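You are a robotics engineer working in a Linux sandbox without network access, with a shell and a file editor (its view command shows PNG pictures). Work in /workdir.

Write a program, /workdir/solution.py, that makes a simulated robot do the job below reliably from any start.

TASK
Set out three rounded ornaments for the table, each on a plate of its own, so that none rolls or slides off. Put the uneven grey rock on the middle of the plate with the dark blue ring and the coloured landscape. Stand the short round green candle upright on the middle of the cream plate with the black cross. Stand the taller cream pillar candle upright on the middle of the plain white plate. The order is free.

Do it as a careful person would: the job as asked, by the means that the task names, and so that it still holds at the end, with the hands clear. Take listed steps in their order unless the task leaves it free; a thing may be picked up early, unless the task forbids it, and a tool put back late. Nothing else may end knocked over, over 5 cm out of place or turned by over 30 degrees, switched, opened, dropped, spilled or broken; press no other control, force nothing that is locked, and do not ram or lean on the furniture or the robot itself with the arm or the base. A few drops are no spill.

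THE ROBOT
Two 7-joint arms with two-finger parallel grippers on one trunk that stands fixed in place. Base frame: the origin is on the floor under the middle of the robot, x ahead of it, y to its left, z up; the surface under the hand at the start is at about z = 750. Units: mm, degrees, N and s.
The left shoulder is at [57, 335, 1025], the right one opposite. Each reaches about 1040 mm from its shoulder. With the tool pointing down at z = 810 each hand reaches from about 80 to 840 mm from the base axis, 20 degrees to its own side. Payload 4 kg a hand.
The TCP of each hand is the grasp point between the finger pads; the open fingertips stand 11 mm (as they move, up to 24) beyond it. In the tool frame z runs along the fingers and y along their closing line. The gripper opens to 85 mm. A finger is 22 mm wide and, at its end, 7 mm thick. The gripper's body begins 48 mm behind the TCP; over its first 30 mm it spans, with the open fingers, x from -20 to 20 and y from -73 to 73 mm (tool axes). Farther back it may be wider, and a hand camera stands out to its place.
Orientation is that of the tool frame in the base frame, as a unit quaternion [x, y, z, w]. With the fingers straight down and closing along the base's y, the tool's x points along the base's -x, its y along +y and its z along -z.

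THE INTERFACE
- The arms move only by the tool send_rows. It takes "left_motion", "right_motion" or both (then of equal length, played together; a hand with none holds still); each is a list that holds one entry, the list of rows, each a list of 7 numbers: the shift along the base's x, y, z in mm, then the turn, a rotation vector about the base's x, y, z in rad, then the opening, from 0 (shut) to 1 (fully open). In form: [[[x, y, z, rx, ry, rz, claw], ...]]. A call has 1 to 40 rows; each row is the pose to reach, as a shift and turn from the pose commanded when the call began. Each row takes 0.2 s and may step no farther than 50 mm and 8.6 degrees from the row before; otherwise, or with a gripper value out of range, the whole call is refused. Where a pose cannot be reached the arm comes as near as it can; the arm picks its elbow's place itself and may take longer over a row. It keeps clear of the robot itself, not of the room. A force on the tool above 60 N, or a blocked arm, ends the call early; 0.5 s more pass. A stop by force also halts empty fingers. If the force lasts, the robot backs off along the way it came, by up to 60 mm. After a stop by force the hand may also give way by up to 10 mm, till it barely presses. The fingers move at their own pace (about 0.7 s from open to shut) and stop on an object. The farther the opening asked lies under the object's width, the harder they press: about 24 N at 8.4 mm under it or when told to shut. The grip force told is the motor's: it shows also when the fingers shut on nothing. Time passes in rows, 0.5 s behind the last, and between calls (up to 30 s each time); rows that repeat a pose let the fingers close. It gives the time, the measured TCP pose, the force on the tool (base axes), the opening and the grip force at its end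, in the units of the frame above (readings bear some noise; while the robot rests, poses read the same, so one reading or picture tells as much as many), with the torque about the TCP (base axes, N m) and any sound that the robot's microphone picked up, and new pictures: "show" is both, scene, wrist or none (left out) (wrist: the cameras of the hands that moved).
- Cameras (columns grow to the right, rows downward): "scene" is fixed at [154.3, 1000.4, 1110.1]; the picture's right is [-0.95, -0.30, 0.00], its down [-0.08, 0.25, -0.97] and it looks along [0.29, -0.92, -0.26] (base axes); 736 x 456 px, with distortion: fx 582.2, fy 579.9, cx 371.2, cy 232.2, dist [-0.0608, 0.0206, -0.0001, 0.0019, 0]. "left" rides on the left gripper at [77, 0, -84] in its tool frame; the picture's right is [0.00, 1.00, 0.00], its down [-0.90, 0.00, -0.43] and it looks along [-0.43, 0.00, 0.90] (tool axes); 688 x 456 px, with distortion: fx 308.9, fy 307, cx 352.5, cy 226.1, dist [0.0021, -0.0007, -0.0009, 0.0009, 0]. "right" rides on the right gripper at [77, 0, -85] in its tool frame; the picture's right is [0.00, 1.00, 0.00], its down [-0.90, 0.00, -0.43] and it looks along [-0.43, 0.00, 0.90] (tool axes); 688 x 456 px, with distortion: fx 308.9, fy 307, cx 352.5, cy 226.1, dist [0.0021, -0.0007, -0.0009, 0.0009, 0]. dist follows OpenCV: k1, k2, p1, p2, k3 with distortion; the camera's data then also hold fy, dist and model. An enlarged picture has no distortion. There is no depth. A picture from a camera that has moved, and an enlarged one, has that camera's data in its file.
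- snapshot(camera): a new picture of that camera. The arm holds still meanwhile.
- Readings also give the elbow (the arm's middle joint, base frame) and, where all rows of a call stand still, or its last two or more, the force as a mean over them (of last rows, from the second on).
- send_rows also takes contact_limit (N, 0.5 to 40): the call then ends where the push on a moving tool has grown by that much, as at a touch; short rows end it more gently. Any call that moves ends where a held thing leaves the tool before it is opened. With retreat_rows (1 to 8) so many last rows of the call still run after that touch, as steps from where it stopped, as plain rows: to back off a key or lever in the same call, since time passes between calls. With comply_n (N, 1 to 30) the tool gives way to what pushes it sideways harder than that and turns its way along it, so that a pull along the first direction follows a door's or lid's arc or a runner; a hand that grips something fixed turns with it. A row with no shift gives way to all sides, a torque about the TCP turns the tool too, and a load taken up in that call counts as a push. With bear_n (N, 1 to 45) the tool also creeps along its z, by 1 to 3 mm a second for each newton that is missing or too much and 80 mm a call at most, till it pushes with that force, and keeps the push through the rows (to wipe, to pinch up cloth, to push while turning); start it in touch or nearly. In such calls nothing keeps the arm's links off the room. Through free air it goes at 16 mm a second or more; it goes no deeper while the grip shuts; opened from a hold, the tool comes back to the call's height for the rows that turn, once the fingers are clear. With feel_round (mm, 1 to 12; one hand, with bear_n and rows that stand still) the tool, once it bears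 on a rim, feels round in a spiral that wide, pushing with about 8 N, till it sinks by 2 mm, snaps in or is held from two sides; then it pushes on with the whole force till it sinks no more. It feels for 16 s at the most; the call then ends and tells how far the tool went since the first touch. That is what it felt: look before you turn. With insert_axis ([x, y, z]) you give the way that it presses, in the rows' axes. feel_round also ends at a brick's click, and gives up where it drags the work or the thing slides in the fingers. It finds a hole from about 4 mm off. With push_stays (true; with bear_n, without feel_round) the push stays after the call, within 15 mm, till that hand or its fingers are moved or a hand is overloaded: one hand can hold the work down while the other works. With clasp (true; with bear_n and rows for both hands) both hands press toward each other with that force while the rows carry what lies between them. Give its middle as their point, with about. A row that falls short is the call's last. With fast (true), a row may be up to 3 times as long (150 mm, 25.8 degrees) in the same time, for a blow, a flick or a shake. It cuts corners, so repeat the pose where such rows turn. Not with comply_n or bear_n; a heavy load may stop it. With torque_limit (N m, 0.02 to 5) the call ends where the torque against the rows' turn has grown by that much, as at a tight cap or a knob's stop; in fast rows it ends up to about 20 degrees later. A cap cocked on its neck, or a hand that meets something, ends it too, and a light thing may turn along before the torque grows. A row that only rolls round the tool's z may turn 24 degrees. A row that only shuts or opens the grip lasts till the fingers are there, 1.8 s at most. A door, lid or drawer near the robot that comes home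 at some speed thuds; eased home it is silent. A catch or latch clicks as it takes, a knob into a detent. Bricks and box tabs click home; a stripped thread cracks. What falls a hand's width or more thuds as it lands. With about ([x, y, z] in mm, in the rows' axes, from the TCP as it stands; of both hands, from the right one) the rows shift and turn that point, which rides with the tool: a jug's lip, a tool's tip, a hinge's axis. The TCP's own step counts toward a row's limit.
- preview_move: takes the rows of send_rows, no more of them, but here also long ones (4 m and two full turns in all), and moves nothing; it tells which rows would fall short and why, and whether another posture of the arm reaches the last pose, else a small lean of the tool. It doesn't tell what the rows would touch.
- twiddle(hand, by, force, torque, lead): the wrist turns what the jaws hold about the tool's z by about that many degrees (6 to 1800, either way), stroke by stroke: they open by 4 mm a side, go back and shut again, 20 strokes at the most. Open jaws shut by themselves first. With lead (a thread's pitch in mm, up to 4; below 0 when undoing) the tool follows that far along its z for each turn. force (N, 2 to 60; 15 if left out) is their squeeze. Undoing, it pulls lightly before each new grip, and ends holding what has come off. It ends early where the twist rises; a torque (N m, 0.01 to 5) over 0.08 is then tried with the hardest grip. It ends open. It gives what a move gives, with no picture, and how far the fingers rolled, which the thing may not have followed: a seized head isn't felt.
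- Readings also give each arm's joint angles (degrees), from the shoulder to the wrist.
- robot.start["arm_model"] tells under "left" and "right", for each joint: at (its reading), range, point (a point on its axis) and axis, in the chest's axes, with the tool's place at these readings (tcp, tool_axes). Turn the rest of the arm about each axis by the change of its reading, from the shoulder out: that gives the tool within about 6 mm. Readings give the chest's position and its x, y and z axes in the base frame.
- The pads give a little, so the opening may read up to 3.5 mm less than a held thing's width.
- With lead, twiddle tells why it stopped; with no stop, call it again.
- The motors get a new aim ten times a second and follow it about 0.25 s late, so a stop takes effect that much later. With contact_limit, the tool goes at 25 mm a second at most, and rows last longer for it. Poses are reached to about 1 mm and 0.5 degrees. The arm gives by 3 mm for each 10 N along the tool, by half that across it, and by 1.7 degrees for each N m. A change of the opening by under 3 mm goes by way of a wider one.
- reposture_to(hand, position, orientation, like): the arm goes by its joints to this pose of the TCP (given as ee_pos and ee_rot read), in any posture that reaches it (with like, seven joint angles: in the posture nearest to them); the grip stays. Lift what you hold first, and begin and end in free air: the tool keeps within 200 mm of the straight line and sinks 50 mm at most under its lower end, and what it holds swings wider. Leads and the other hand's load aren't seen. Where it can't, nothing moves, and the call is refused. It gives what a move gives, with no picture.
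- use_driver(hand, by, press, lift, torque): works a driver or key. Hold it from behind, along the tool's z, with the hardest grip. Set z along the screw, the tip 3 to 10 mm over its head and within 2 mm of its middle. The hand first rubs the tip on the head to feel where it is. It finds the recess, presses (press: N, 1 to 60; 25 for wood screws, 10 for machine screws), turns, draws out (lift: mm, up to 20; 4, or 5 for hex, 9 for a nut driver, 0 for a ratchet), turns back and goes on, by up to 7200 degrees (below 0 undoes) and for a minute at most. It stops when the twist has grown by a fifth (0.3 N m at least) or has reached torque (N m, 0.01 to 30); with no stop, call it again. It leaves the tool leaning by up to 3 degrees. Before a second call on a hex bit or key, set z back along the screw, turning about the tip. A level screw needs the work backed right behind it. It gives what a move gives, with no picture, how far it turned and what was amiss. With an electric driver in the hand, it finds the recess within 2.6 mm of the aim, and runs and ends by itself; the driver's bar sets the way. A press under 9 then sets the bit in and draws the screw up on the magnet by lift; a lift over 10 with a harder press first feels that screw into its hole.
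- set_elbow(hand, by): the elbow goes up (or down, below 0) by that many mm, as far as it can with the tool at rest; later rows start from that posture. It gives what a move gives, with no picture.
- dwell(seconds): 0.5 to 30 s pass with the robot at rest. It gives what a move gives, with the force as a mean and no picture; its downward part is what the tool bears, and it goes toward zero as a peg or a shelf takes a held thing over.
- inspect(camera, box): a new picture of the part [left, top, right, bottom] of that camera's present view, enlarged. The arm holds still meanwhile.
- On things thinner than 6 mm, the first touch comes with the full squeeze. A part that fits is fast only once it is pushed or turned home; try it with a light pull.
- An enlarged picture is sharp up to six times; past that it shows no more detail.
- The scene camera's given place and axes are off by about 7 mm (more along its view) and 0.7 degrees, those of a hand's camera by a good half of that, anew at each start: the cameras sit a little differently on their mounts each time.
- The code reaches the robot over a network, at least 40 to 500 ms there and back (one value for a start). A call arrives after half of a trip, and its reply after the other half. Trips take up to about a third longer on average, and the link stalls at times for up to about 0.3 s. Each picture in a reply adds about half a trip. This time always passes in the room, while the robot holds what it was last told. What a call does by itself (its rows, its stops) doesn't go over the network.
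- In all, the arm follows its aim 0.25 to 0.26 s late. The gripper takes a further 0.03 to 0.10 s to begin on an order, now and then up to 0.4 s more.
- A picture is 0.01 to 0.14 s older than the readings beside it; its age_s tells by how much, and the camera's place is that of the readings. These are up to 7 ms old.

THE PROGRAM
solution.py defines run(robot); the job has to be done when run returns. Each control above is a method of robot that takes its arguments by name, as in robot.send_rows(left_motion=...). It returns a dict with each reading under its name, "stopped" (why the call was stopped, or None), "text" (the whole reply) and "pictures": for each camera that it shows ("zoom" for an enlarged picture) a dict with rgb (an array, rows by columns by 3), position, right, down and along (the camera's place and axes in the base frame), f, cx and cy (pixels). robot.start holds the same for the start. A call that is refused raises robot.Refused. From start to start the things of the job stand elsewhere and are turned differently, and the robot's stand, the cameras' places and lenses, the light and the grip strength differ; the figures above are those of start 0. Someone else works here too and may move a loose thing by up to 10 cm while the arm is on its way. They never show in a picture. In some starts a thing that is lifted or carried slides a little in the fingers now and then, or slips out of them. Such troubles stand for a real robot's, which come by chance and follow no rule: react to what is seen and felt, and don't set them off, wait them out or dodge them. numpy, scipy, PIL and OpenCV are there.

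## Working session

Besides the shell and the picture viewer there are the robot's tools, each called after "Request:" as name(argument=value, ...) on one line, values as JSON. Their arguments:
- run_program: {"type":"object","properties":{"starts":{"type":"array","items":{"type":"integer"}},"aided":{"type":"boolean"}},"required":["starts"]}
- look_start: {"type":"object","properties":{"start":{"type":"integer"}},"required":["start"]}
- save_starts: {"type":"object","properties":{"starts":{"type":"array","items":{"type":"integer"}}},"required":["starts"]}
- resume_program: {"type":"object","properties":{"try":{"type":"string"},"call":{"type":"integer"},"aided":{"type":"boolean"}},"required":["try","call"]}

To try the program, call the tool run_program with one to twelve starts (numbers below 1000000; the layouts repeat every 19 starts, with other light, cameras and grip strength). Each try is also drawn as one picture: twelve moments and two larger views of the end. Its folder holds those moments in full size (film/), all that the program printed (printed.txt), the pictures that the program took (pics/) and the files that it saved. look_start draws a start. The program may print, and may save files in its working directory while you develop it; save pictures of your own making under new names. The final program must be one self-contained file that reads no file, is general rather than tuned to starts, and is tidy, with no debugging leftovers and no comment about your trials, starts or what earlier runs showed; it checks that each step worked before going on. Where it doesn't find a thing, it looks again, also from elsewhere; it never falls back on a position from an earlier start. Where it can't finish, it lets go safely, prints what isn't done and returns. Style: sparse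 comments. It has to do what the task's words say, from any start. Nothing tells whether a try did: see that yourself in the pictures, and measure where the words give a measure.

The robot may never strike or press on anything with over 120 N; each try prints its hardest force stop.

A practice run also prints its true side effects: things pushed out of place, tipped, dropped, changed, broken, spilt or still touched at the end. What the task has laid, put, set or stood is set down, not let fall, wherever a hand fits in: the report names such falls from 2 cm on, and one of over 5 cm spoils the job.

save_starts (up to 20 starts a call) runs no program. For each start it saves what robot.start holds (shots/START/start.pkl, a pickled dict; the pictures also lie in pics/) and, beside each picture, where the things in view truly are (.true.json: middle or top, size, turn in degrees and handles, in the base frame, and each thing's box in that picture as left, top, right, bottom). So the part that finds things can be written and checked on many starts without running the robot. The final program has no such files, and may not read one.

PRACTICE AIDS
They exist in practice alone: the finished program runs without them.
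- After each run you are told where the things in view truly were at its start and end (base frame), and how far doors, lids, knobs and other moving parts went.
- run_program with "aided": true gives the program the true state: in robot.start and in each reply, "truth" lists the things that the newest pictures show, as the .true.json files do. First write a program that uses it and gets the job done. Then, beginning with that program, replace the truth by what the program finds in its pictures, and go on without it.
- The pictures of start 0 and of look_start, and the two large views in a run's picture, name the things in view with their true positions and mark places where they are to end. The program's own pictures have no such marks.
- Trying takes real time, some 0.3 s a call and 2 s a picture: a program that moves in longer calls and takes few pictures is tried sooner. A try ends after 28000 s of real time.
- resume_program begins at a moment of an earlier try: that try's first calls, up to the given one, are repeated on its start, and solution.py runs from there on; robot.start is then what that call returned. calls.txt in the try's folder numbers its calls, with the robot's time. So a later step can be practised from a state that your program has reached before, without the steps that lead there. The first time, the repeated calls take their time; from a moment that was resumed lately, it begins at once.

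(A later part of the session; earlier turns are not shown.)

View /workdir/view/s.jpg

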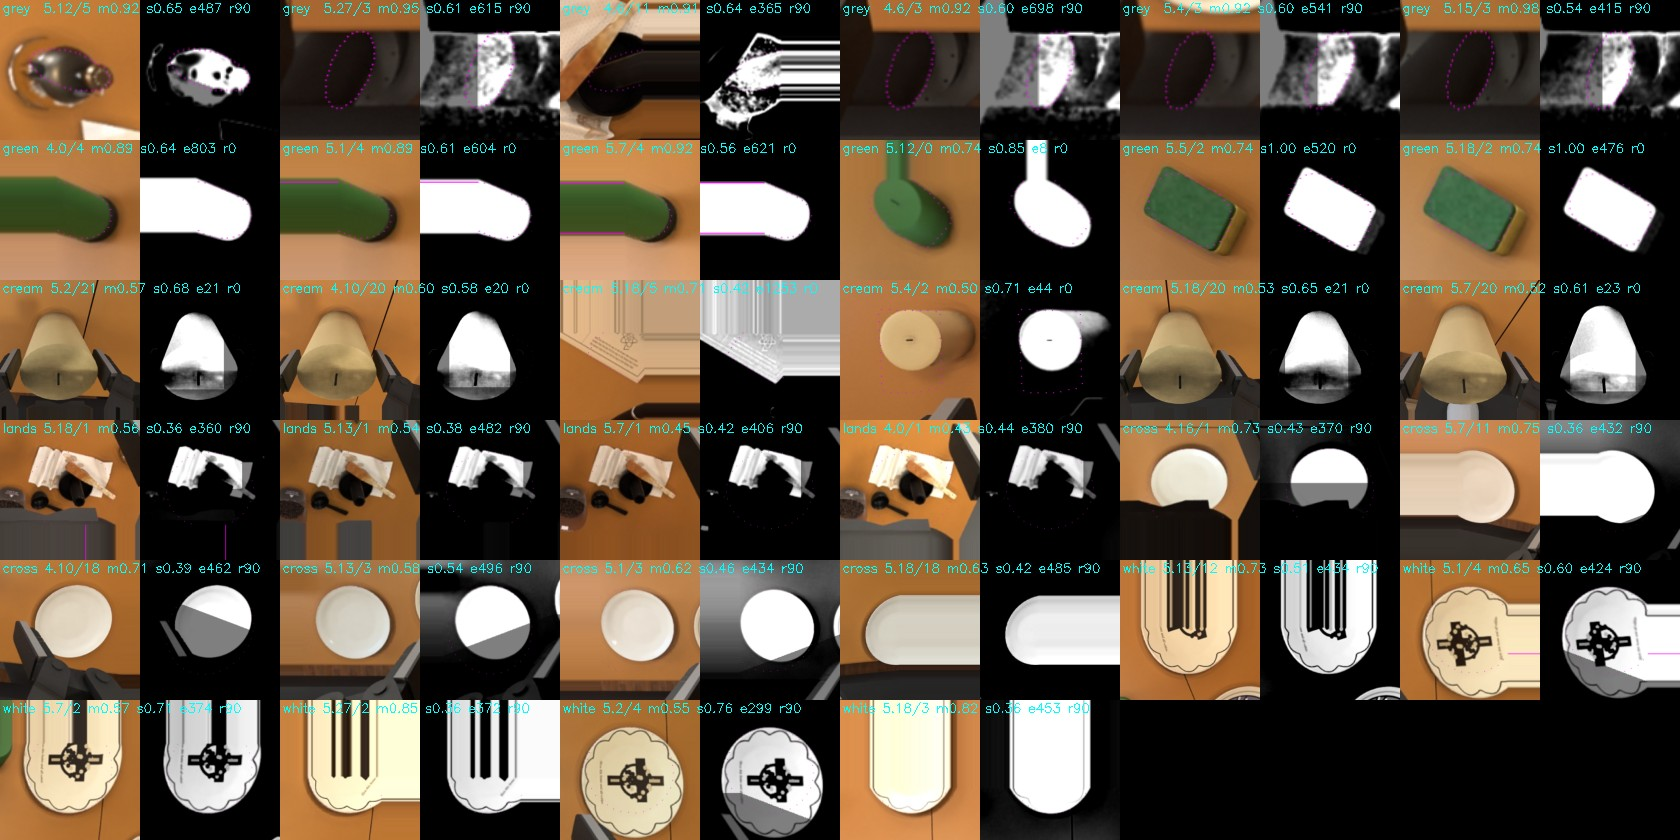

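```bash
cd /workdir && ls -la . src dev && cat src/a_head.py src/b_view.py
```

```text
.:
total 60
drwxr-xr-x  9 agent agent  4096 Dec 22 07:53 .
drwxr-xr-x 22 root  root   4096 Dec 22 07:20 ..
drwxr-xr-x  2 agent agent  4096 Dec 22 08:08 dev
drwxr-xr-x  2 agent agent  4096 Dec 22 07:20 pics
drwxr-xr-x 18 agent agent  4096 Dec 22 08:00 runs
drwxr-xr-x 21 agent agent  4096 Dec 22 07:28 shots
-rw-r--r--  1 agent agent 20671 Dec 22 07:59 solution.py
drwxr-xr-x  2 agent agent  4096 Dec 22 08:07 src
drwxr-xr-x  3 agent agent  4096 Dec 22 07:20 start0
drwxr-xr-x  2 agent agent  4096 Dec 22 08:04 view

dev:
total 544
drwxr-xr-x 2 agent agent   4096 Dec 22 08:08 .
drwxr-xr-x 9 agent agent   4096 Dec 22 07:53 ..
-rw-r--r-- 1 agent agent   3196 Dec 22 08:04 colours.py
-rw-r--r-- 1 agent agent    523 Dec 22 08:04 data.py
-rw-r--r-- 1 agent agent   3456 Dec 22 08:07 evalfind.py
-rw-r--r-- 1 agent agent   6024 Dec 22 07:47 exp1.py
-rw-r--r-- 1 agent agent   1129 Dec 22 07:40 kin.py
-rw-r--r-- 1 agent agent   3212 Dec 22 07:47 lib0.py
-rw-r--r-- 1 agent agent    748 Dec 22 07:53 plantest.py
-rw-r--r-- 1 agent agent 492004 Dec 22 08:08 res.pkl
-rw-r--r-- 1 agent agent    856 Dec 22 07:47 sheet.py
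-rw-r--r-- 1 agent agent   2091 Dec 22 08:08 showbad.py
-rw-r--r-- 1 agent agent    662 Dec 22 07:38 summ.py
-rw-r--r-- 1 agent agent    248 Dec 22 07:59 tail_log.py
-rw-r--r-- 1 agent agent   2086 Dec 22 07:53 truthworld.py

src:
total 48
drwxr-xr-x 2 agent agent 4096 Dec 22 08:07 .
drwxr-xr-x 9 agent agent 4096 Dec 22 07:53 ..
-rw-r--r-- 1 agent agent 3954 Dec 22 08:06 a_head.py
-rw-r--r-- 1 agent agent 5658 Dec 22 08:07 b_view.py
-rw-r--r-- 1 agent agent 1181 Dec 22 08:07 c2_world.py
-rw-r--r-- 1 agent agent 4841 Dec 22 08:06 c_find.py
-rw-r--r-- 1 agent agent 7466 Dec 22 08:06 d_plan.py
-rw-r--r-- 1 agent agent 3613 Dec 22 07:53 e_arms.py
-rw-r--r-- 1 agent agent 3479 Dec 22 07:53 f_job.py
"""Stands a rock and two candles on the middles of their plates."""
from dataclasses import dataclass, replace

import cv2
import numpy as np
from scipy import ndimage
from scipy.optimize import least_squares
from scipy.spatial.transform import Rotation as Rot

TABLE = 750.0
ROCK, GREEN, PILLAR = "grey rock", "green candle", "cream pillar candle"
LAKE, CROSS, WHITE = "landscape plate", "cross plate", "white plate"
JOBS = {ROCK: LAKE, GREEN: CROSS, PILLAR: WHITE}
# radius, height
SIZE = {ROCK: (44.0, 47.0), GREEN: (34.0, 52.0), PILLAR: (36.0, 108.0),
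        LAKE: (118.0, 18.0), CROSS: (121.0, 18.0), WHITE: (99.0, 20.0)}
WELL = {LAKE: 18.0, CROSS: 18.0, WHITE: 6.0}  # height of each plate's middle
OVAL = {CROSS: 5.5}
BEVEL = {GREEN: 3.0, PILLAR: 0.5}
MATCH = {ROCK: 0.4, GREEN: 0.4, PILLAR: 0.4, LAKE: 0.4, CROSS: 0.4, WHITE: 0.4}
AREA = (140, 1150), (-800, 800)
NEARBY = 170.0

SIDE = {"left": 1, "right": -1}
UPPER_ARM, FOREARM, WRIST = 421.0, 314.0, 310.0
LENS, LENS_TILT = np.array([77.0, 0.0, -85.0]), 25.5
# The open hand as balls (x, y, z, radius) in the tool frame; the first two are the fingertips.
HAND = np.array([[0, 46, 3, 11], [0, -46, 3, 11], [0, 52, -20, 14], [0, -52, -20, 14],
                 [0, 57, -48, 18], [0, -57, -48, 18], [0, 40, -72, 22], [0, -40, -72, 22],
                 [82, 0, -95, 30], [0, 0, -105, 40], [0, 0, -155, 46], [55, 0, -180, 38],
                 [0, 0, -210, 48], [0, 0, -260, 48], [0, 0, -315, 52]], float)
TRAVEL = TABLE + 230


@dataclass
class Thing:
    centre: np.ndarray
    yaw: float = 0.0  # of the rock's long axis, or toward a lying candle's wick
    rise: float = 90.0  # of a candle's wick: 90 upright, 0 lying, -90 upside down
    match: float = 1.0  # share of the visible outline that the picture bears out
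    sight: float = 1.0  # share of the outline that was in sight


# A pose is (x, y, z, yaw, pitch, roll). At zero angles the fingers point down and the camera is
# on the +x side; pitch swings the fingers toward the camera's side, roll toward the left.
def attitude(pose):
    pose = np.asarray(pose, float)
    angles = np.stack([pose[..., 3], pose[..., 5] + 180.0, pose[..., 4]], -1)
    return Rot.from_euler("ZXY", angles, degrees=True)


def wrap(angle):
    return (angle + 180.0) % 360.0 - 180.0


def gap(a, b):
    return np.linalg.norm(np.asarray(a)[..., :2] - np.asarray(b)[..., :2], axis=-1)


def shoulder(hand):
    return np.array([60.0, 330.0 * SIDE[hand], 1025.0])


def bearing(hand, point):
    d = np.asarray(point)[..., :2] - shoulder(hand)[:2]
    return np.degrees(np.arctan2(d[..., 1], d[..., 0]))


def backed(pose, distance):
    out = np.array(pose, float)
    out[..., :3] -= distance * attitude(pose).apply([0.0, 0.0, 1.0])
    return out


def raised(pose, height):
    return pose + np.array([0, 0, height, 0, 0, 0])


def table_of(*columns):
    return np.stack([c.ravel() for c in np.meshgrid(*columns, indexing="ij")], 1).astype(float)


def strain(hand, poses):
    """How awkward the poses are for the arm, with its elbow up; infinite out of reach."""
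    tool = attitude(poses).apply([0.0, 0.0, 1.0])
    arm = poses[:, :3] - WRIST * tool - shoulder(hand)
    span = np.linalg.norm(arm, axis=1, keepdims=True)
    along = arm / span
    up = [0.0, 0.0, 1.0] - along * along[:, 2:]
    up /= np.linalg.norm(up, axis=1, keepdims=True)
    cos = np.clip((FOREARM ** 2 + span ** 2 - UPPER_ARM ** 2) / (2 * FOREARM * span), -1, 1)
    forearm = along * cos - up * np.sqrt(1 - cos ** 2)
    bend = np.degrees(np.arccos(np.clip((forearm * tool).sum(1), -1, 1)))
    twist = np.abs(poses[:, 3] - bearing(hand, arm + shoulder(hand)))
    span = span[:, 0]
    cost = (np.maximum(span - 700, 0) + np.maximum(310 - span, 0)) / 3 + twist / 15
    cost += np.maximum(twist - 90, 0) / 4 + np.maximum(20 - bend, 0) / 4
    fits = (span < 725) & (span > 265) & (bend < 108) & (twist < 135) & (arm[:, 0] > 60)
    return np.where(fits, cost, np.inf)


def ramp(value, zero, one):
    return np.clip((value - zero) / (one - zero), 0, 1)


def circle(count):
    angle = np.arange(count) * 2 * np.pi / count
    return np.column_stack([np.cos(angle), np.sin(angle), 0 * angle])


def centre_height(name, rise):
    radius, height = SIZE[name]
    return radius if rise == 0 else height / 2


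def axes_of(thing):
    return Rot.from_euler("ZY", [thing.yaw, 90 - thing.rise], degrees=True)


def model(name, thing):
    """Points whose hull is the thing's outline."""
    radius, height = SIZE[name]
    if name == ROCK:
        points = np.concatenate([circle(24) * np.cos(a) + [0, 0, np.sin(a)] for a in np.linspace(-1.2, 1.2, 7)])
        points *= [42, 20, 22]
    elif name in WELL:
        points = circle(72) * [radius + OVAL.get(name, 0), radius - OVAL.get(name, 0), 0] + [0, 0, height / 2 - 2]
    else:
        bevel = BEVEL[name]
        points = np.concatenate([circle(36) * r + [0, 0, end * z] for end in (-1, 1)
                                 for r, z in [(radius - bevel, height / 2), (radius, height / 2 - 2 * bevel)]])
    return thing.centre + axes_of(thing).apply(points)


class View:
    """A hand camera's picture: its geometry, what the fingers leave free, and its colour cues."""

    def __init__(self, hand, picture, opening, mount):
        self.hand = hand
        rgb = np.asarray(picture["rgb"], np.float32)
        self.given = np.array(picture["position"], float)
        self.given_axes = np.array([picture[k] for k in ("right", "down", "along")], float)
        self.focal = np.array([picture["f"], picture.get("fy", picture["f"])])
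        self.middle = np.array([picture["cx"], picture["cy"]])
        self.set_mount(mount)
        lens = np.array([[self.focal[0], 0, self.middle[0]], [0, self.focal[1], self.middle[1]], [0, 0, 1]])
        dist = np.array(picture.get("dist", np.zeros(5)), float)
        maps = cv2.initUndistortRectifyMap(lens, dist, None, lens, rgb.shape[1::-1], cv2.CV_32FC1)
        rgb = cv2.remap(rgb, *maps, cv2.INTER_LINEAR, borderMode=cv2.BORDER_REPLICATE)

        rows, columns = np.indices(rgb.shape[:2])
        aside = np.abs(columns - self.middle[0]) / self.focal[0] - opening / 238
        below = (rows - self.middle[1]) / self.focal[1]
        between = (aside < -0.06) & (below < 0.56)
        self.free = (between | (below < 0.07 + 0.38 * np.maximum(aside - 0.15, 0))).astype(np.float32)
        self.read_colours(rgb)

    def read_colours(self, rgb):
        """Logarithmic colour ratios, taken against the bare table so that exposure and cast drop out."""
        r, g, b = np.log(cv2.GaussianBlur(rgb, (0, 0), 0.7) + 4).transpose(2, 0, 1)
        red, yellow = r - g, g - b
        wood = (red > 0.2) & (yellow > 0.38) & (r > 4.7) & (self.free > 0)
        usual = [np.median(c[wood]) if wood.sum() > 500 else d for c, d in [(red, 0.42), (g, 4.85), (b, 4.2)]]
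        red = red - 0.7 * (usual[0] - 0.42)
        self.light = light = g - usual[1]
        green = ramp(yellow - 2 * red, 0.15, 0.85)
        pale = ramp(b - usual[2], 0.1, 1.1)
        self.table = ramp(red, 0.12, 0.2) * ramp(red + 0.35 * light, 0.17, 0.27) * ramp(light, -0.9, -0.6)
        self.cue = {
            LAKE: pale, CROSS: pale, WHITE: pale, GREEN: green,
            PILLAR: ramp(yellow, 0.15, 0.31) * ramp(red, 0.38, 0.2) * ramp(light, -0.5, 0) * (1 - green),
            ROCK: (ramp(light, 0.1, -0.2) * ramp(yellow + 0.2 * light, 0.45, 0.3) * ramp(yellow, 0.08, 0.2)
                   * ramp(red, 0.04, 0.13) * ramp(red + 0.15 * light, 0.33, 0.23))}

    def set_mount(self, mount):
        self.eye = self.given + mount[:3] @ self.given_axes
        self.axes = Rot.from_rotvec(mount[3:], degrees=True).as_matrix() @ self.given_axes

    def project(self, points):
        local = (points - self.eye) @ self.axes.T
        return local[..., :2] / np.maximum(local[..., 2:], 1e-3) * self.focal + self.middle

    def onto(self, pixels, height):
        rays = (pixels - self.middle) / self.focal @ self.axes[:2] + self.axes[2]
        return self.eye + rays * (height - self.eye[2]) / np.minimum(rays[..., 2:], -1e-3)

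    @staticmethod
    def read(image, pixels):
        pixels = np.clip(pixels, -9, 2000).astype(np.float32)
        flat = pixels.reshape(-1, pixels.shape[-2], 2)
        return cv2.remap(image, flat, None, cv2.INTER_LINEAR).reshape(pixels.shape[:-1])

    def sample(self, image, points):
        """The image's values at those of the points that are in plain sight."""
        pixels = self.project(points)
        return self.read(image, pixels)[self.read(self.free, pixels) > 0.99]

    def silhouette(self, points, margin):
        mask = np.zeros(self.free.shape, np.uint8)
        hull = cv2.convexHull(np.clip(self.project(points), -3000, 3000).astype(np.int32))
        cv2.fillConvexPoly(mask, hull, 1)
        return cv2.polylines(mask, [hull], True, 1, 2 * margin) > 0

    def outline(self, points):
        """Evenly spaced points of the silhouette's edge, and its outward normals in the picture."""
        pixels = self.project(points)
        loop = cv2.convexHull(pixels.astype(np.float32), returnPoints=False)[:, 0]
        loop = np.append(loop, loop[0])
        length = np.append(0, np.cumsum(np.linalg.norm(np.diff(pixels[loop], axis=0), axis=1)))
        marks = np.arange(72) * length[-1] / 72
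        edge = np.column_stack([np.interp(marks, length, points[loop, k]) for k in range(3)])
        pixels = self.project(edge)
        normals = (np.roll(pixels, -1, 0) - np.roll(pixels, 1, 0))[:, ::-1] * [1, -1]
        return edge, normals / np.maximum(np.linalg.norm(normals, axis=1, keepdims=True), 1e-6)
```

```bash
cd /workdir && cat src/c_find.py src/c2_world.py src/d_plan.py
```

```text
def candidates(view, name, height, near):
    """Pixels where the cue stands out from its surroundings at about the thing's size."""
    xs, ys = np.arange(*AREA[0], 4), np.arange(*AREA[1], 4)
    grid = table_of(xs, ys, [height]).reshape(len(xs), len(ys), 3)
    pixels = view.project(grid)
    free = view.read(view.free, pixels)
    cue = view.read(view.cue[name], pixels) * free
    radius = SIZE[name][0]
    inner = (radius - 22, radius - 6) if name in WELL else (0, 17 if name == ROCK else 26)
    span = np.arange(-((radius + 24) // 4), (radius + 24) // 4 + 1) * 4
    distance = np.hypot(*np.meshgrid(span, span))
    means = []
    for low, high in (inner, (radius + 7, radius + 22)):
        kernel = ((distance >= low) & (distance <= high)).astype(np.float32)
        total, seen = (cv2.filter2D(m, -1, kernel / kernel.sum(), borderType=cv2.BORDER_CONSTANT) for m in (cue, free))
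        means.append(np.where(seen > 0.3, total / np.maximum(seen, 0.3), np.nan))
    score = np.nan_to_num(means[0] - means[1])
    if near is not None:
        score[gap(view.onto(pixels, near[2]), near) > NEARBY] = 0
    found = []
    while len(found) < 4 and score.max() > 0.2:
        best = np.unravel_index(score.argmax(), score.shape)
        found.append(pixels[best])
        score[gap(grid, grid[best]) < radius + 15] = 0
    return found


def contrast(view, name, thing, band, shifts):
    """The cue's drop across the outline for each shift of the thing, and where that is in sight."""
    edge, normals = view.outline(model(name, thing))
    pixels = view.project(edge + shifts[:, None])
    step = max(band * view.focal[0] / np.linalg.norm(thing.centre - view.eye), 2.0) * normals
    seen = view.read(view.free, pixels + step) * view.read(view.free, pixels - step) > 0.99
    drop = sum(view.read(view.cue[name], pixels - k * step) - view.read(view.cue[name], pixels + k * step)
               for k in (0.35, 0.65, 1.0)) / 3
    return drop * seen, seen


def fit(view, name, thing, turns):
    """Slides and turns the thing's outline onto the edge in the picture, coarsely and then finely."""
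    slack = 6.0 if name == ROCK else 0.0
    for step, count, band, yaws in [(4, 6, 8, range(0, 180, 15)), (1.5, 3, 4, range(-10, 11, 5)), (0.4, 4, 2, (-2, 0, 2))]:
        shifts = step * table_of(range(-count, count + 1), range(-count, count + 1), [0])
        options = []
        for yaw in yaws if turns else [0]:
            turned = replace(thing, yaw=thing.yaw + yaw)
            drop, seen = contrast(view, name, turned, max(band, slack), shifts)
            score = drop.sum(1) / (np.maximum(seen.sum(1), 20) + 10)
            options.append((score.max(), replace(turned, centre=thing.centre + shifts[score.argmax()])))
        thing = max(options, key=lambda o: o[0])[1]
    drop, seen = contrast(view, name, thing, max(3.5, slack), np.zeros((1, 3)))
    return replace(thing, match=ramp(drop, 0.05, 0.3).sum() / max(seen.sum(), 1), sight=seen.mean())


def rings(thing, radii, height):
    return np.concatenate([circle(48) * r for r in radii]) + [*thing.centre[:2], height]


def looks_right(view, name, thing):
    """Whether the inside of a fitted outline is what the thing shows there."""
    if name in WELL:
        rim = thing.centre[2] + SIZE[name][1] / 2
        band = view.sample(view.cue[name], rings(thing, (70, 76, 82), rim))
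        edge = view.sample(view.cue[name], rings(thing, (SIZE[name][0] - 9,), rim))
        if len(band) < 30 or len(edge) < 10:
            return False
        patterned = np.mean(band < np.median(edge) - 0.2) > 0.3
        return patterned == (name == LAKE)
    points = model(name, thing)
    if name == PILLAR and thing.rise:
        inside = rings(thing, (12, 20, 27), points[:, 2].max())
    else:
        inside = thing.centre + np.concatenate([(points - thing.centre) * k for k in (0.3, 0.6)])
    values = view.sample(view.cue[name], inside)
    return len(values) > len(inside) / 2 and values.mean() > 0.75


def find(view, name, floor_at, near=None):
    """Every good fit of the thing in the picture, the best first."""
    found = []
    for pixel in candidates(view, name, TABLE + 0.8 * SIZE[name][1], near):
        for rise in (90, 0) if name in BEVEL else (90,):
            lift = centre_height(name, rise)
            centre = view.onto(pixel, TABLE + lift * (1.5 if rise else 1))
            floor = TABLE if name in WELL else floor_at(centre)
            centre = view.onto(pixel, floor + lift * (1.5 if rise else 1))
            centre[2] = floor + lift
            thing = fit(view, name, Thing(centre, 0.0, rise), name in (ROCK, CROSS) or rise == 0)
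            if thing.sight > 0.35 and thing.match > MATCH[name] and looks_right(view, name, thing):
                found.append(thing)
    return sorted(found, key=lambda t: -t.match - 0.05 * bool(t.rise))


def agreed(sightings):
    """The largest group of sightings (view, thing) that put the thing in the same place."""
    groups = [[s for s in sightings if gap(s[1].centre, t.centre) < 28 and s[1].rise == t.rise] for _, t in sightings]
    return max(groups, key=lambda g: sum(t.match * t.sight ** 2 for _, t in g), default=[])


def calibrate(groups):
    """Each camera's mount correction, such that its views of the same things agree."""
    marks = [(k, view, thing.centre[2], view.project(thing.centre), thing.sight ** 2)
             for k, group in enumerate(groups) for view, thing in group]

    def errors(x):
        mounts, places = dict(zip(SIDE, x[:12].reshape(2, 6))), x[12:].reshape(-1, 2)
        for view in {mark[1] for mark in marks}:
            view.set_mount(mounts[view.hand])
        misses = [weight * (view.onto(pixel, z)[:2] - places[k]) for k, view, z, pixel, weight in marks]
        return np.concatenate([*misses, x[:12] / np.tile(np.repeat([3.5, 0.35], 3), 2)])

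    guess = np.concatenate([np.zeros(12)] + [group[0][1].centre[:2] for group in groups])
    return dict(zip(SIDE, least_squares(errors, guess, loss="soft_l1").x[:12].reshape(2, 6)))


@dataclass
class Transfer:
    cost: float
    hand: str
    pick: np.ndarray
    place: np.ndarray
    opening: float
    result: Thing


def finger_dip(poses, opening):
    """How far the lowest corner of a fingertip lies below the TCP."""
    pitch, roll = np.radians(poses[:, 4]), np.radians(poses[:, 5])
    tip = np.sqrt(57.0 ** 2 - (opening / 2 - 6.3) ** 2) - 33.0
    return ((tip * np.cos(pitch) + 11 * np.abs(np.sin(pitch))) * np.cos(roll)
            + (opening / 2 + 7) * np.abs(np.sin(roll)))


def grasps(name, thing, hand):
    """Candidate grasps: poses, costs, the wick's rise seen along the hand's yaw, the opening."""
    ahead = bearing(hand, thing.centre)
    pitches, rolls = np.arange(-45, 51, 5), np.arange(-30, 31, 5)
    if name == ROCK:
        turn, skew, pitch, roll = table_of([0, 180], [-12, -6, 0, 6, 12], pitches[5:], rolls).T
    elif thing.rise == 0:
        turn, skew, pitch, roll = table_of([0, 180], [0], pitches, rolls).T
    else:
        turn, skew, pitch, roll = table_of(np.arange(0, 360, 15), [0], pitches, [0]).T
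    yaw = ahead + wrap(turn + skew + (ahead if name != ROCK and thing.rise else thing.yaw) - ahead)
    poses = np.column_stack([np.tile(thing.centre, (len(yaw), 1)), yaw, pitch, roll])
    cost = np.abs(pitch) / 5 + np.maximum(np.abs(pitch) - 30, 0) / 2 + 1.5 * np.abs(roll) + np.abs(skew) / 2
    rise = turn if name != ROCK and thing.rise == 0 else np.full(len(yaw), thing.rise)
    opening = 72.0 if name == ROCK else 85.0
    if name == ROCK:
        dip = np.maximum(finger_dip(poses, opening), finger_dip(poses, 38.0))
        tool = attitude(poses).apply([0.0, 0.0, 1.0])
        poses[:, :3] += tool * (np.maximum(dip + 4 - centre_height(name, 90), 0) / tool[:, 2])[:, None]
    else:
        offset = max(SIZE[name][1] / 2 - 28, 0)
        heading = np.radians(thing.yaw)
        poses[:, :3] += offset * np.array([0, 0, 1] if thing.rise else [np.cos(heading), np.sin(heading), 0])
    return poses, cost, rise, opening


def crowding(world, poses, floor, ignore):
    """A cost for nearness to other things; infinite where the hand's body meets the surface."""
    balls = hand_balls(poses)
    room = (world.distance(balls, ignore) - HAND[:, 3]).min(1)
    cost = np.maximum(25 - room, 0) / 2 + np.maximum(8 - room, 0) * 3
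    height = (balls[..., 2] - HAND[:, 3])[:, 2:].min(1) - floor
    return np.where(height > 8, cost + np.maximum(25 - height, 0) / 2, np.inf)


def hand_balls(poses):
    return poses[:, None, :3] + np.einsum("nij,kj->nki", attitude(poses).as_matrix(), HAND[:, :3])


def transfers(world, name, thing, spot, rise, plate=None):
    """Ways to bring the thing onto the spot (x, y, floor) with that rise, the cheapest first."""
    found = []
    target = np.array(spot, float) + [0, 0, centre_height(name, rise)]
    floor = thing.centre[2] - centre_height(name, thing.rise)
    for hand in SIDE:
        picks, cost, seen_rise, opening = grasps(name, thing, hand)
        cost = cost + strain(hand, picks) + crowding(world, picks, floor, [name, world.plate_under(thing)])
        cost += (gap(thing.centre, shoulder(hand)) + gap(target, shoulder(hand))) / 60
        cost += (strain(hand, backed(picks, APPROACH)) + strain(hand, raised(picks, LIFT))) / 2
        keep = np.flatnonzero(np.isfinite(cost))
        if not len(keep):
            continue
        keep = keep[np.argsort(cost[keep])][:250]
        index, yaw, new_rise = table_of(keep, np.arange(-120, 121, 15), [rise] if rise else [0, 180]).T
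        index = index.astype(int)
        places = picks[index]
        places[:, 3] = yaw + bearing(hand, target)
        places[:, 4] += wrap(new_rise - seen_rise[index]) if name != ROCK else 0
        places[:, 5] *= name == ROCK
        turn = attitude(places) * attitude(picks[index]).inv()
        places[:, :3] = target + turn.apply(picks[index, :3] - thing.centre)
        total = cost[index] + strain(hand, places) + crowding(world, places, spot[2], [name, plate])
        total += (strain(hand, backed(places, APPROACH)) + strain(hand, raised(places, LIFT))) / 2
        total += np.abs(places[:, 3] - picks[index, 3]) / 40 + np.maximum(np.abs(places[:, 4]) - 50, 0) / 4
        total[np.abs(places[:, 4]) > 90] = np.inf
        for i in np.argsort(total)[:40]:
            if np.isfinite(total[i]):
                heading = thing.yaw + places[i, 3] - picks[index[i], 3] if name == ROCK else places[i, 3] + new_rise[i]
                found.append(Transfer(total[i], hand, picks[index[i]], places[i], opening, Thing(target, heading, rise)))
    return sorted(found, key=lambda t: t.cost)


def plan(world, name):
    """The next transfer: onto the plate, or to a free spot from where the plate can be reached."""
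    thing, plate = world.things[name], JOBS[name]
    goal = [*world.things[plate].centre[:2], TABLE + WELL[plate]]
    best = next(iter(transfers(world, name, thing, goal, 90, plate)), None)
    if best and best.cost < 100:
        return best, plate
    choice = (best.cost if best else np.inf, best, plate)
    rise = 0 if thing.rise < 90 else 90
    for spot in world.free_spots(name, goal):
        for first in transfers(world, name, thing, spot, rise)[:1 if rise else 24:3]:
            second = transfers(world, name, first.result, goal, 90, plate)
            if second and first.cost + second[0].cost + 10 < choice[0]:
                choice = (first.cost + second[0].cost + 10, first, None)
    return choice[1:]


def carry_route(world, name, hand, start, end, ignore):
    """The lowest way between two poses that keeps the hand and its load clear of other things."""
    radius = SIZE[name][0]
    base = max(start[2], end[2])
    across = np.array([start[1] - end[1], end[0] - start[0], 0, 0, 0, 0]) / max(gap(start, end), 1.0)
    hang = np.linspace(0, base - TABLE - radius, 3)
    routes = []
    for lift, aside in table_of([0, 25, 50, 80, 120], [0, 60, -60, 120, -120, 180, -180]):
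        points = np.array([start, (start + end) / 2 + aside * across, end])
        points[:, 2] = base + LIFT + lift
        way = np.concatenate([np.linspace(a, b, 12) for a, b in zip(points, points[1:])])
        load = way[:, None, :3] - np.outer(hang, [0, 0, 1])
        room = np.minimum((world.distance(hand_balls(way), ignore) - HAND[:, 3]).min(1),
                          world.distance(load, ignore).min(1) - radius)
        cost = lift + abs(aside) / 4 + 12 * max(25 - room[2:-2].min(), 0)
        routes.append((cost + 1000 * np.isinf(strain(hand, way)).sum(), points))
    return min(routes, key=lambda r: r[0])[1]


def viewpoints(world, point, hands, height=380.0):
    """Hands and poses from which a camera sees the point from above, the best first."""
    found = []
    for hand in hands:
        turn, back = table_of([0, -35, 35, -70, 70], np.arange(0, 361, 60)).T
        yaw = bearing(hand, point) + turn
        poses = np.zeros((len(yaw), 6))
        poses[:, 3], poses[:, 4] = yaw, LENS_TILT - 8 + np.degrees(np.arctan(back / height))
        poses[:, :3] = [point[0], point[1], TABLE + height] - attitude(poses).apply(LENS)
        poses[:, :2] -= back[:, None] * np.column_stack([np.cos(np.radians(yaw)), np.sin(np.radians(yaw))])
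        cost = strain(hand, poses) + back / 12 + crowding(world, poses, TABLE, []) + gap(point, shoulder(hand)) / 100
        found += [(c, hand, p) for c, p in zip(cost, poses) if np.isfinite(c)]
    return [(hand, pose) for _, hand, pose in sorted(found, key=lambda f: f[0])]
```

```bash
cd /workdir && cat src/e_arms.py src/f_job.py dev/truthworld.py dev/tail_log.py dev/data.py dev/evalfind.py dev/showbad.py
```

```text
class Trouble(Exception):
    pass


class Arms:
    def __init__(self, robot):
        self.robot = robot
        self.now = robot.start
        self.claw = {hand: 1.0 for hand in SIDE}

    def pose(self, hand):
        place = self.now[hand + "_ee_pos"]
        yaw, roll, pitch = (Rot.from_quat(self.now[hand + "_ee_rot"])
                            * Rot.from_euler("x", 180, degrees=True)).as_euler("ZXY", degrees=True)
        joints = self.now[hand + "_joint angles"]
        wound = bearing(hand, place) - SIDE[hand] * (joints[6] + joints[4] * np.cos(np.radians(joints[5])))
        return np.array([*place, wound + wrap(yaw - wound), -pitch, roll])

    def width(self, hand):
        return self.now[hand + "_gripper_width"]

    def rows(self, hand, way):
        turn = (attitude(way[1:]) * attitude(way[0]).inv()).as_rotvec()
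        return [np.column_stack([way[1:, :3] - way[0, :3], turn, np.full(len(turn), self.claw[hand])]).tolist()]

    def send(self, goals, step=40.0, **limits):
        """Moves the hands straight to their goals, easing in and out; returns why they stopped, if so."""
        begin = {hand: self.pose(hand) for hand in goals}
        ways = np.array([goals[hand] - begin[hand] for hand in goals], float)
        turning = np.abs(ways[:, 3:]).sum(1).max()
        count = int(np.ceil(max(np.linalg.norm(ways[:, :3], axis=1).max() / step, turning / min(step / 4, 7.5)))) + 2
        speed = np.minimum(np.minimum(np.arange(1, count + 1), np.arange(count, 0, -1)), 3)
        share = np.append(0, np.cumsum(speed) / speed.sum())[:, None]
        size = 22 if turning > 160 else 40
        for i in range(0, count, size):
            motions = {hand + "_motion": self.rows(hand, begin[hand] + share[i:i + size + 1] * way)
                       for hand, way in zip(goals, ways)}
            self.now = self.robot.send_rows(**motions, **limits)
            if self.now["stopped"]:
                break
        return self.now["stopped"]

    def miss(self, hand, goal):
        now = self.pose(hand)
        turn = (attitude(now) * attitude(goal).inv()).magnitude()
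        return max(np.linalg.norm(now[:3] - goal[:3]), 2 * np.degrees(turn))

    def move(self, hand, goal, step=40.0, **limits):
        stopped = self.send({hand: goal}, step, **limits)
        if stopped or self.miss(hand, goal) > 6:
            raise Trouble(stopped or f"the {hand} hand fell short")

    def travel(self, hand, goal):
        """Moves an empty hand over everything in the working area."""
        now = self.pose(hand)
        if gap(now, goal) > 40 or np.abs(now - goal)[3:].max() > 20:
            if now[2] < TRAVEL - 10:
                self.send({hand: self.above(hand, now)})
            if goal[2] < TRAVEL - 10:
                self.send({hand: self.above(hand, goal)})
        self.move(hand, goal)

    @staticmethod
    def above(hand, pose):
        high = np.tile(raised(pose, TRAVEL - pose[2]), (8, 1))
        inward = (shoulder(hand) - pose[:3])[:2] / gap(shoulder(hand), pose)
        high[:, :2] += np.outer(np.arange(8) * 15, inward)
        return high[np.argmax(np.isfinite(strain(hand, high)))]

    def park(self, hand):
        rest = np.array([380, 440 * SIDE[hand], 1080, 0, 10, 0], float)
        if self.miss(hand, rest) > 15:
            self.travel(hand, rest)

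    def use(self, hand):
        self.park("left" if hand == "right" else "right")

    def grip(self, hand, opening):
        self.claw[hand] = opening / 85.0
        self.now = self.robot.send_rows(**{hand + "_motion": [[[0] * 6 + [self.claw[hand]]] * 2]})
        return self.width(hand)


class Job:
    def __init__(self, robot):
        self.robot = robot
        self.arms = Arms(robot)
        self.world = World()

    def look(self, hand, names):
        reply = self.robot.snapshot(camera=hand)
        return self.world.observe(hand, reply, names)

    def survey(self):
        inward = {hand: np.sign(self.arms.pose(hand)[3]) * 90 for hand in SIDE}
        for x, y, yaw, pitch in [(450, 330, None, 15), (420, 330, 0, 20), (700, 260, 0, 30)]:
            self.arms.send({hand: np.array([x, y * SIDE[hand], 1130, inward[hand] if yaw is None else yaw, pitch, 0])
                            for hand in SIDE})
            for hand in SIDE:
                self.look(hand, list(SIZE))
        self.arms.send({hand: np.array([380, 440 * SIDE[hand], 1080, 0, 10, 0]) for hand in SIDE})

    def inspect(self, name, hands=tuple(SIDE)):
        hand, pose = viewpoints(self.world, self.world.things[name].centre, hands)[0]
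        self.arms.use(hand)
        self.arms.travel(hand, pose)
        self.look(hand, list(SIZE))

    def done(self, name):
        thing = self.world.things[name]
        return thing.rise == 90 and gap(thing.centre, self.world.things[JOBS[name]].centre) < 10

    def fetch(self, name):
        arms, world = self.arms, self.world
        for _ in range(4):
            move, plate = plan(world, name)
            if move is None:
                raise Trouble("no way to reach")
            hand, was = move.hand, world.things[name]
            print("plan", name, plate, hand, round(move.cost), move.pick.round(), move.place.round())
            arms.use(hand)
            arms.claw[hand] = move.opening / 85
            arms.travel(hand, backed(move.pick, APPROACH))
            self.look(hand, [name])
            shift = world.things[name].centre - was.centre
            if np.linalg.norm(shift) < 10:
                break
        pick = move.pick + np.append(shift, [0, 0, 0])
        arms.move(hand, backed(pick, APPROACH - 25), 15)
        try:
            arms.move(hand, pick, 5, contact_limit=5)
            self.look(hand, [name])
            width = arms.grip(hand, 0)
            print("width", width)
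            route = carry_route(world, name, hand, pick, move.place, [name])
            print("route", route.round())
            for point in route:
                arms.move(hand, point, 20)
            place = move.place.copy()
            self.look(hand, [JOBS[name]])
            if plate:
                place[:2] += world.things[plate].centre[:2] - move.result.centre[:2]
            arms.move(hand, raised(place, 55), 15)
            stopped = arms.send({hand: raised(place, -8)}, 3, contact_limit=2.5)
            print("touch", (arms.pose(hand) - place).round(1), arms.now[hand + "_ft_force"], arms.width(hand), stopped and stopped[:90])
            self.look(hand, [JOBS[name]])
        finally:
            arms.grip(hand, 85)
            arms.send({hand: backed(arms.pose(hand), APPROACH)}, 15)

    def run(self):
        self.survey()
        for name in JOBS:
            for _ in range(7):
                self.inspect(name)
                if self.done(name):
                    break
                try:
                    self.fetch(name)
                except Trouble as trouble:
                    print("TROUBLE", name, trouble, self.arms.pose("left" if name != ROCK else "right").round())
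        for hand in SIDE:
            self.arms.park(hand)


def run(robot):
    Job(robot).run()
import pickle
APPROACH, LIFT = 85.0, 55.0
TRUE = {ROCK: ROCK, GREEN: GREEN, PILLAR: PILLAR, LAKE: "painted lake plate", CROSS: "painted cross plate", WHITE: "side plate"}
LOG = []
np.set_printoptions(suppress=True, linewidth=200)
class World:
    def __init__(self):
        self.things = {}; self.other = {}
    def observe(self, hand, reply, names):
        LOG.append((",".join(names) if len(names) < 3 else "all", hand, dict(reply)))
        for t in reply["truth"]:
            n = [k for k, v in TRUE.items() if v == t["name"]]
            if n:
                old = self.things.get(n[0]); c = np.array(t["centre"])
                if (old is not None and np.linalg.norm(old.centre - c) > 4): print("   truth", reply.get("time"), n[0], old.centre, "->", c, "tilt", t["tilt"], "yaw", t["yaw"])
                self.things[n[0]] = Thing(c, t["yaw"], 90 if n[0] == ROCK or t["tilt"] < 45 else 0)
            elif "size" in t:
                key = (t["name"], round(t["yaw"] / 40))
                if key in self.other and gap(self.other[key][0], t["centre"]) > 4: print("   CLUTTER moved", t)
                self.other[key] = (np.array(t["centre"]), max(t["size"][:2]) / 2, t["foot_top_z"][1])
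    def plate_under(self, thing):
        return next((p for p in WELL if gap(self.things[p].centre, thing.centre) < SIZE[p][0]), None)
    def distance(self, pts, ignore):
        cyl = [(t.centre, SIZE[n][0], t.centre[2] + SIZE[n][1] / 2) for n, t in self.things.items() if n not in ignore] + list(self.other.values())
        d = np.full(pts.shape[:-1], 1e3)
        for c, r, top in cyl:
            a, b = gap(pts, c) - r, pts[..., 2] - top
            d = np.minimum(d, np.hypot(np.maximum(a, 0), np.maximum(b, 0)) + np.minimum(np.maximum(a, b), 0))
        return d
    def free_spots(self, name, goal):
        spots = table_of(np.arange(400, 801, 40), np.arange(-320, 321, 40), [TABLE])
        spots = spots[self.distance(spots + [0, 0, 10], [name]) > 75]
        return spots[np.argsort(gap(spots, goal) + gap(spots, self.things[name].centre) + gap(spots, [600, 0]))][:12:2]
_run = run
_out = []
def print(*a):
    _out.append(" ".join(str(x) for x in a))
def run(robot):
    try:
        _run(robot)
    finally:
        pickle.dump(LOG, open("log.pkl", "wb"))
        open("notes.txt", "w").write("\n".join(_out) + "\n")
import pickle,glob,numpy as np
TRUE = {"grey rock":"grey rock","green candle":"green candle","cream pillar candle":"cream pillar candle","landscape plate": "painted lake plate", "cross plate": "painted cross plate", "white plate": "side plate"}
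def runs(pat='runs/00[45]_*'):
    for d in sorted(glob.glob(pat)):
        try: yield d.split('/')[-1],pickle.load(open(d+'/log.pkl','rb'))
        except FileNotFoundError: pass
def truth(r):
    return {k:t for k,v in TRUE.items() for t in r.get('truth',[]) if t['name']==v}
import sys,time;sys.path.insert(0,'dev')
for f in ['a_head','b_view','c_find','c2_world']: exec(open(f'src/{f}.py').read())
from data import *
from multiprocessing import Pool
cv2.setNumThreads(1)
def opening(log,i):
    tag=log[i][0]
    return {ROCK:72,LAKE:40,CROSS:68,WHITE:72}.get(tag,85)
def mkview(log,i,M=None):
    tag,h,r=log[i];T=truth(r)
    v=View(h,r['pictures'][h],opening(log,i),M[h] if M else np.zeros(6))
    if tag in WELL:
        o=[k for k in JOBS if JOBS[k]==tag][0]
        if o in T:
            p=model(o,Thing(np.array(T[o]['centre']),T[o]['yaw']))
            v.free[v.silhouette(np.vstack([p,p-[0,0,20]]),15)]=0
    return v,T
def one(a):
    n,log=a;out=[]
    V=[mkview(log,i)[0] for i in range(6)]
    G=[agreed([(v,t) for v in V for t in find(v,name,lambda c:TABLE)]) for name in SIZE if name!=ROCK]
    M=calibrate([g for g in G if len(g)>1])
    pickle.dump(M,open(f'runs/{n}/mount.pkl','wb'))
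    for i,(tag,h,r) in enumerate(log):
        v,T=mkview(log,i,M)
        def floor_at(c):
            for p in WELL:
                if p in T and gap(c,T[p]['centre'])<SIZE[p][0]: return TABLE+WELL[p]
            return TABLE
        for name in (SIZE if tag=='all' else [tag]):
            f=find(v,name,floor_at)
            t=T.get(name);sight=0
            if t:
                th=Thing(np.array(t['centre']),t['yaw'],0 if name in BEVEL and t['tilt']>45 else 90)
                sight=contrast(v,name,th,3,np.zeros((1,3)))[1].mean()
            out.append(dict(right=v.axes[0],M=M[h],run=n,i=i,tag=tag,name=name,found=[(x.centre,x.yaw,x.rise,x.match,x.sight) for x in f],t=t,sight=sight,dist=t and np.linalg.norm(v.eye-t['centre'])))
    return out
if __name__=='__main__':
    t=time.time()
    with Pool(2) as p: res=sum(p.map(one,list(runs(*sys.argv[1:]))),[])
    pickle.dump(res,open('dev/res.pkl','wb'));print('s',time.time()-t)
    np.set_printoptions(precision=2,suppress=True,linewidth=200)
    for name in SIZE:
        R=[r for r in res if r['name']==name];good=[];bad=[];miss=[];alt=[]
        for r in R:
            ok=False
            for k,f in enumerate(r['found']):
                e=gap(f[0],r['t']['centre']) if r['t'] else 999
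                lying=bool(r['t']) and name in BEVEL and r['t']['tilt']>45
                if e<22 and (f[2]==0)==lying: 
                    if not ok: good.append((e,f[3],f[4],abs((f[1]-r['t']['yaw']+90)%180-90)))
                    ok=True
                elif e<40 and k>0: alt.append(f[3]-r['found'][0][3])
                else: bad.append((r['run'][4:],r['i'],k,int(e),int(f[2]),round(float(f[3]),2),round(float(f[4]),2)))
            if not ok and r['sight']>0.6: miss.append((r['run'][4:],r['i'],round(float(r['sight']),2)))
        g=np.array(good)
        print(name,len(g),'err',np.percentile(g[:,0],[50,90,100]),'match',np.percentile(g[:,1],[0,2,10,50]),'yaw',np.percentile(g[:,3],[50,90,100]) if name in(ROCK,CROSS) else '', 'alt',np.percentile(alt,[50,90,100]) if alt else '')
        E=np.array([[np.dot(r['found'][0][0]-r['t']['centre'],r['right']*[1,1,0]),np.dot(r['found'][0][0]-r['t']['centre'],np.cross([0,0,1],r['right']))] for r in R if r['tag']==name and r['found'] and r['t'] and gap(r['found'][0][0],r['t']['centre'])<22])
        print('  close',len(E),'of',sum(r['tag']==name for r in R),'mean',E.mean(0),'sd',E.std(0),'max',abs(E).max(0))
        print('  miss',len(miss),miss[:6]);print('  bad',len(bad),sorted(bad,key=lambda b:-b[5])[:6])
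import sys;sys.path.insert(0,'dev')
from evalfind import *;from sheet import *
res=pickle.load(open('dev/res.pkl','rb'));L={}
ims=[]
mode=sys.argv[1];N=int(sys.argv[2])
for name in [k for k in SIZE if len(sys.argv)<4 or any(a in k for a in sys.argv[3:])]:
    B=[]
    for r in res:
        if r['name']!=name: continue
        hit=False
        for k,f in enumerate(r['found']):
            e=gap(f[0],r['t']['centre']) if r['t'] else 999
            lying=bool(r['t']) and name in BEVEL and r['t']['tilt']>45
            ok=e<22 and (f[2]==0)==lying;hit|=ok
            if mode=='bad' and not ok and not(e<40 and k>0): B.append((-f[3]*min(f[4]+.3,1),r,f,e))
            if mode=='weak' and ok and f[4]>.6: B.append((f[3],r,f,e))
            if mode=='far' and ok and f[4]>.6: B.append((-e,r,f,e))
        if mode=='miss' and not hit and r['sight']>.5: B.append((-r['sight'],r,(np.array(r['t']['centre']),r['t']['yaw'],0 if name in BEVEL and r['t']['tilt']>45 else 90,0,r['sight']),0))
    B.sort(key=lambda b:b[0]);seen=[]
    for _,r,f,e in B:
        if len(seen)>=N: break
        if any(s[0]==r['run'] and gap(s[1],f[0])<30 for s in seen): continue
        seen.append((r['run'],f[0]))
        log=pickle.load(open(f"runs/{r['run']}/log.pkl",'rb'));h=log[r['i']][1]
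        v,T=mkview(log,r['i'],{h:r['M']});im=log[r['i']][2]['pictures'][h]['rgb'].copy()
        cue=np.repeat((v.cue[name]*255*(.5+.5*v.free)).astype(np.uint8)[...,None],3,2)
        px=v.project(v.outline(model(name,Thing(f[0],f[1],f[2])))[0])
        for I in(im,cue):
            for p in px[::2]: cv2.circle(I,tuple(p.round().astype(int)),0,(255,0,255),-1)
        c=px.mean(0);s=int(np.ptp(px,axis=0).max()*.75+8)
        cr=[cv2.resize(cv2.getRectSubPix(I,(2*s,2*s),(float(c[0]),float(c[1]))),(140,140),interpolation=cv2.INTER_AREA if s>70 else cv2.INTER_LINEAR) for I in(im,cue)]
        o=np.hstack(cr);cv2.putText(o,f"{name[:5]} {r['run'][2:3]}.{r['run'][9:]}/{r['i']} m{f[3]:.2f} s{f[4]:.2f} e{e:.0f} r{f[2]:.0f}",(2,12),0,.42,(0,255,255));ims.append(o)
if ims: sheet(ims,'view/s.jpg',6,1.0)
print(len(ims))
```

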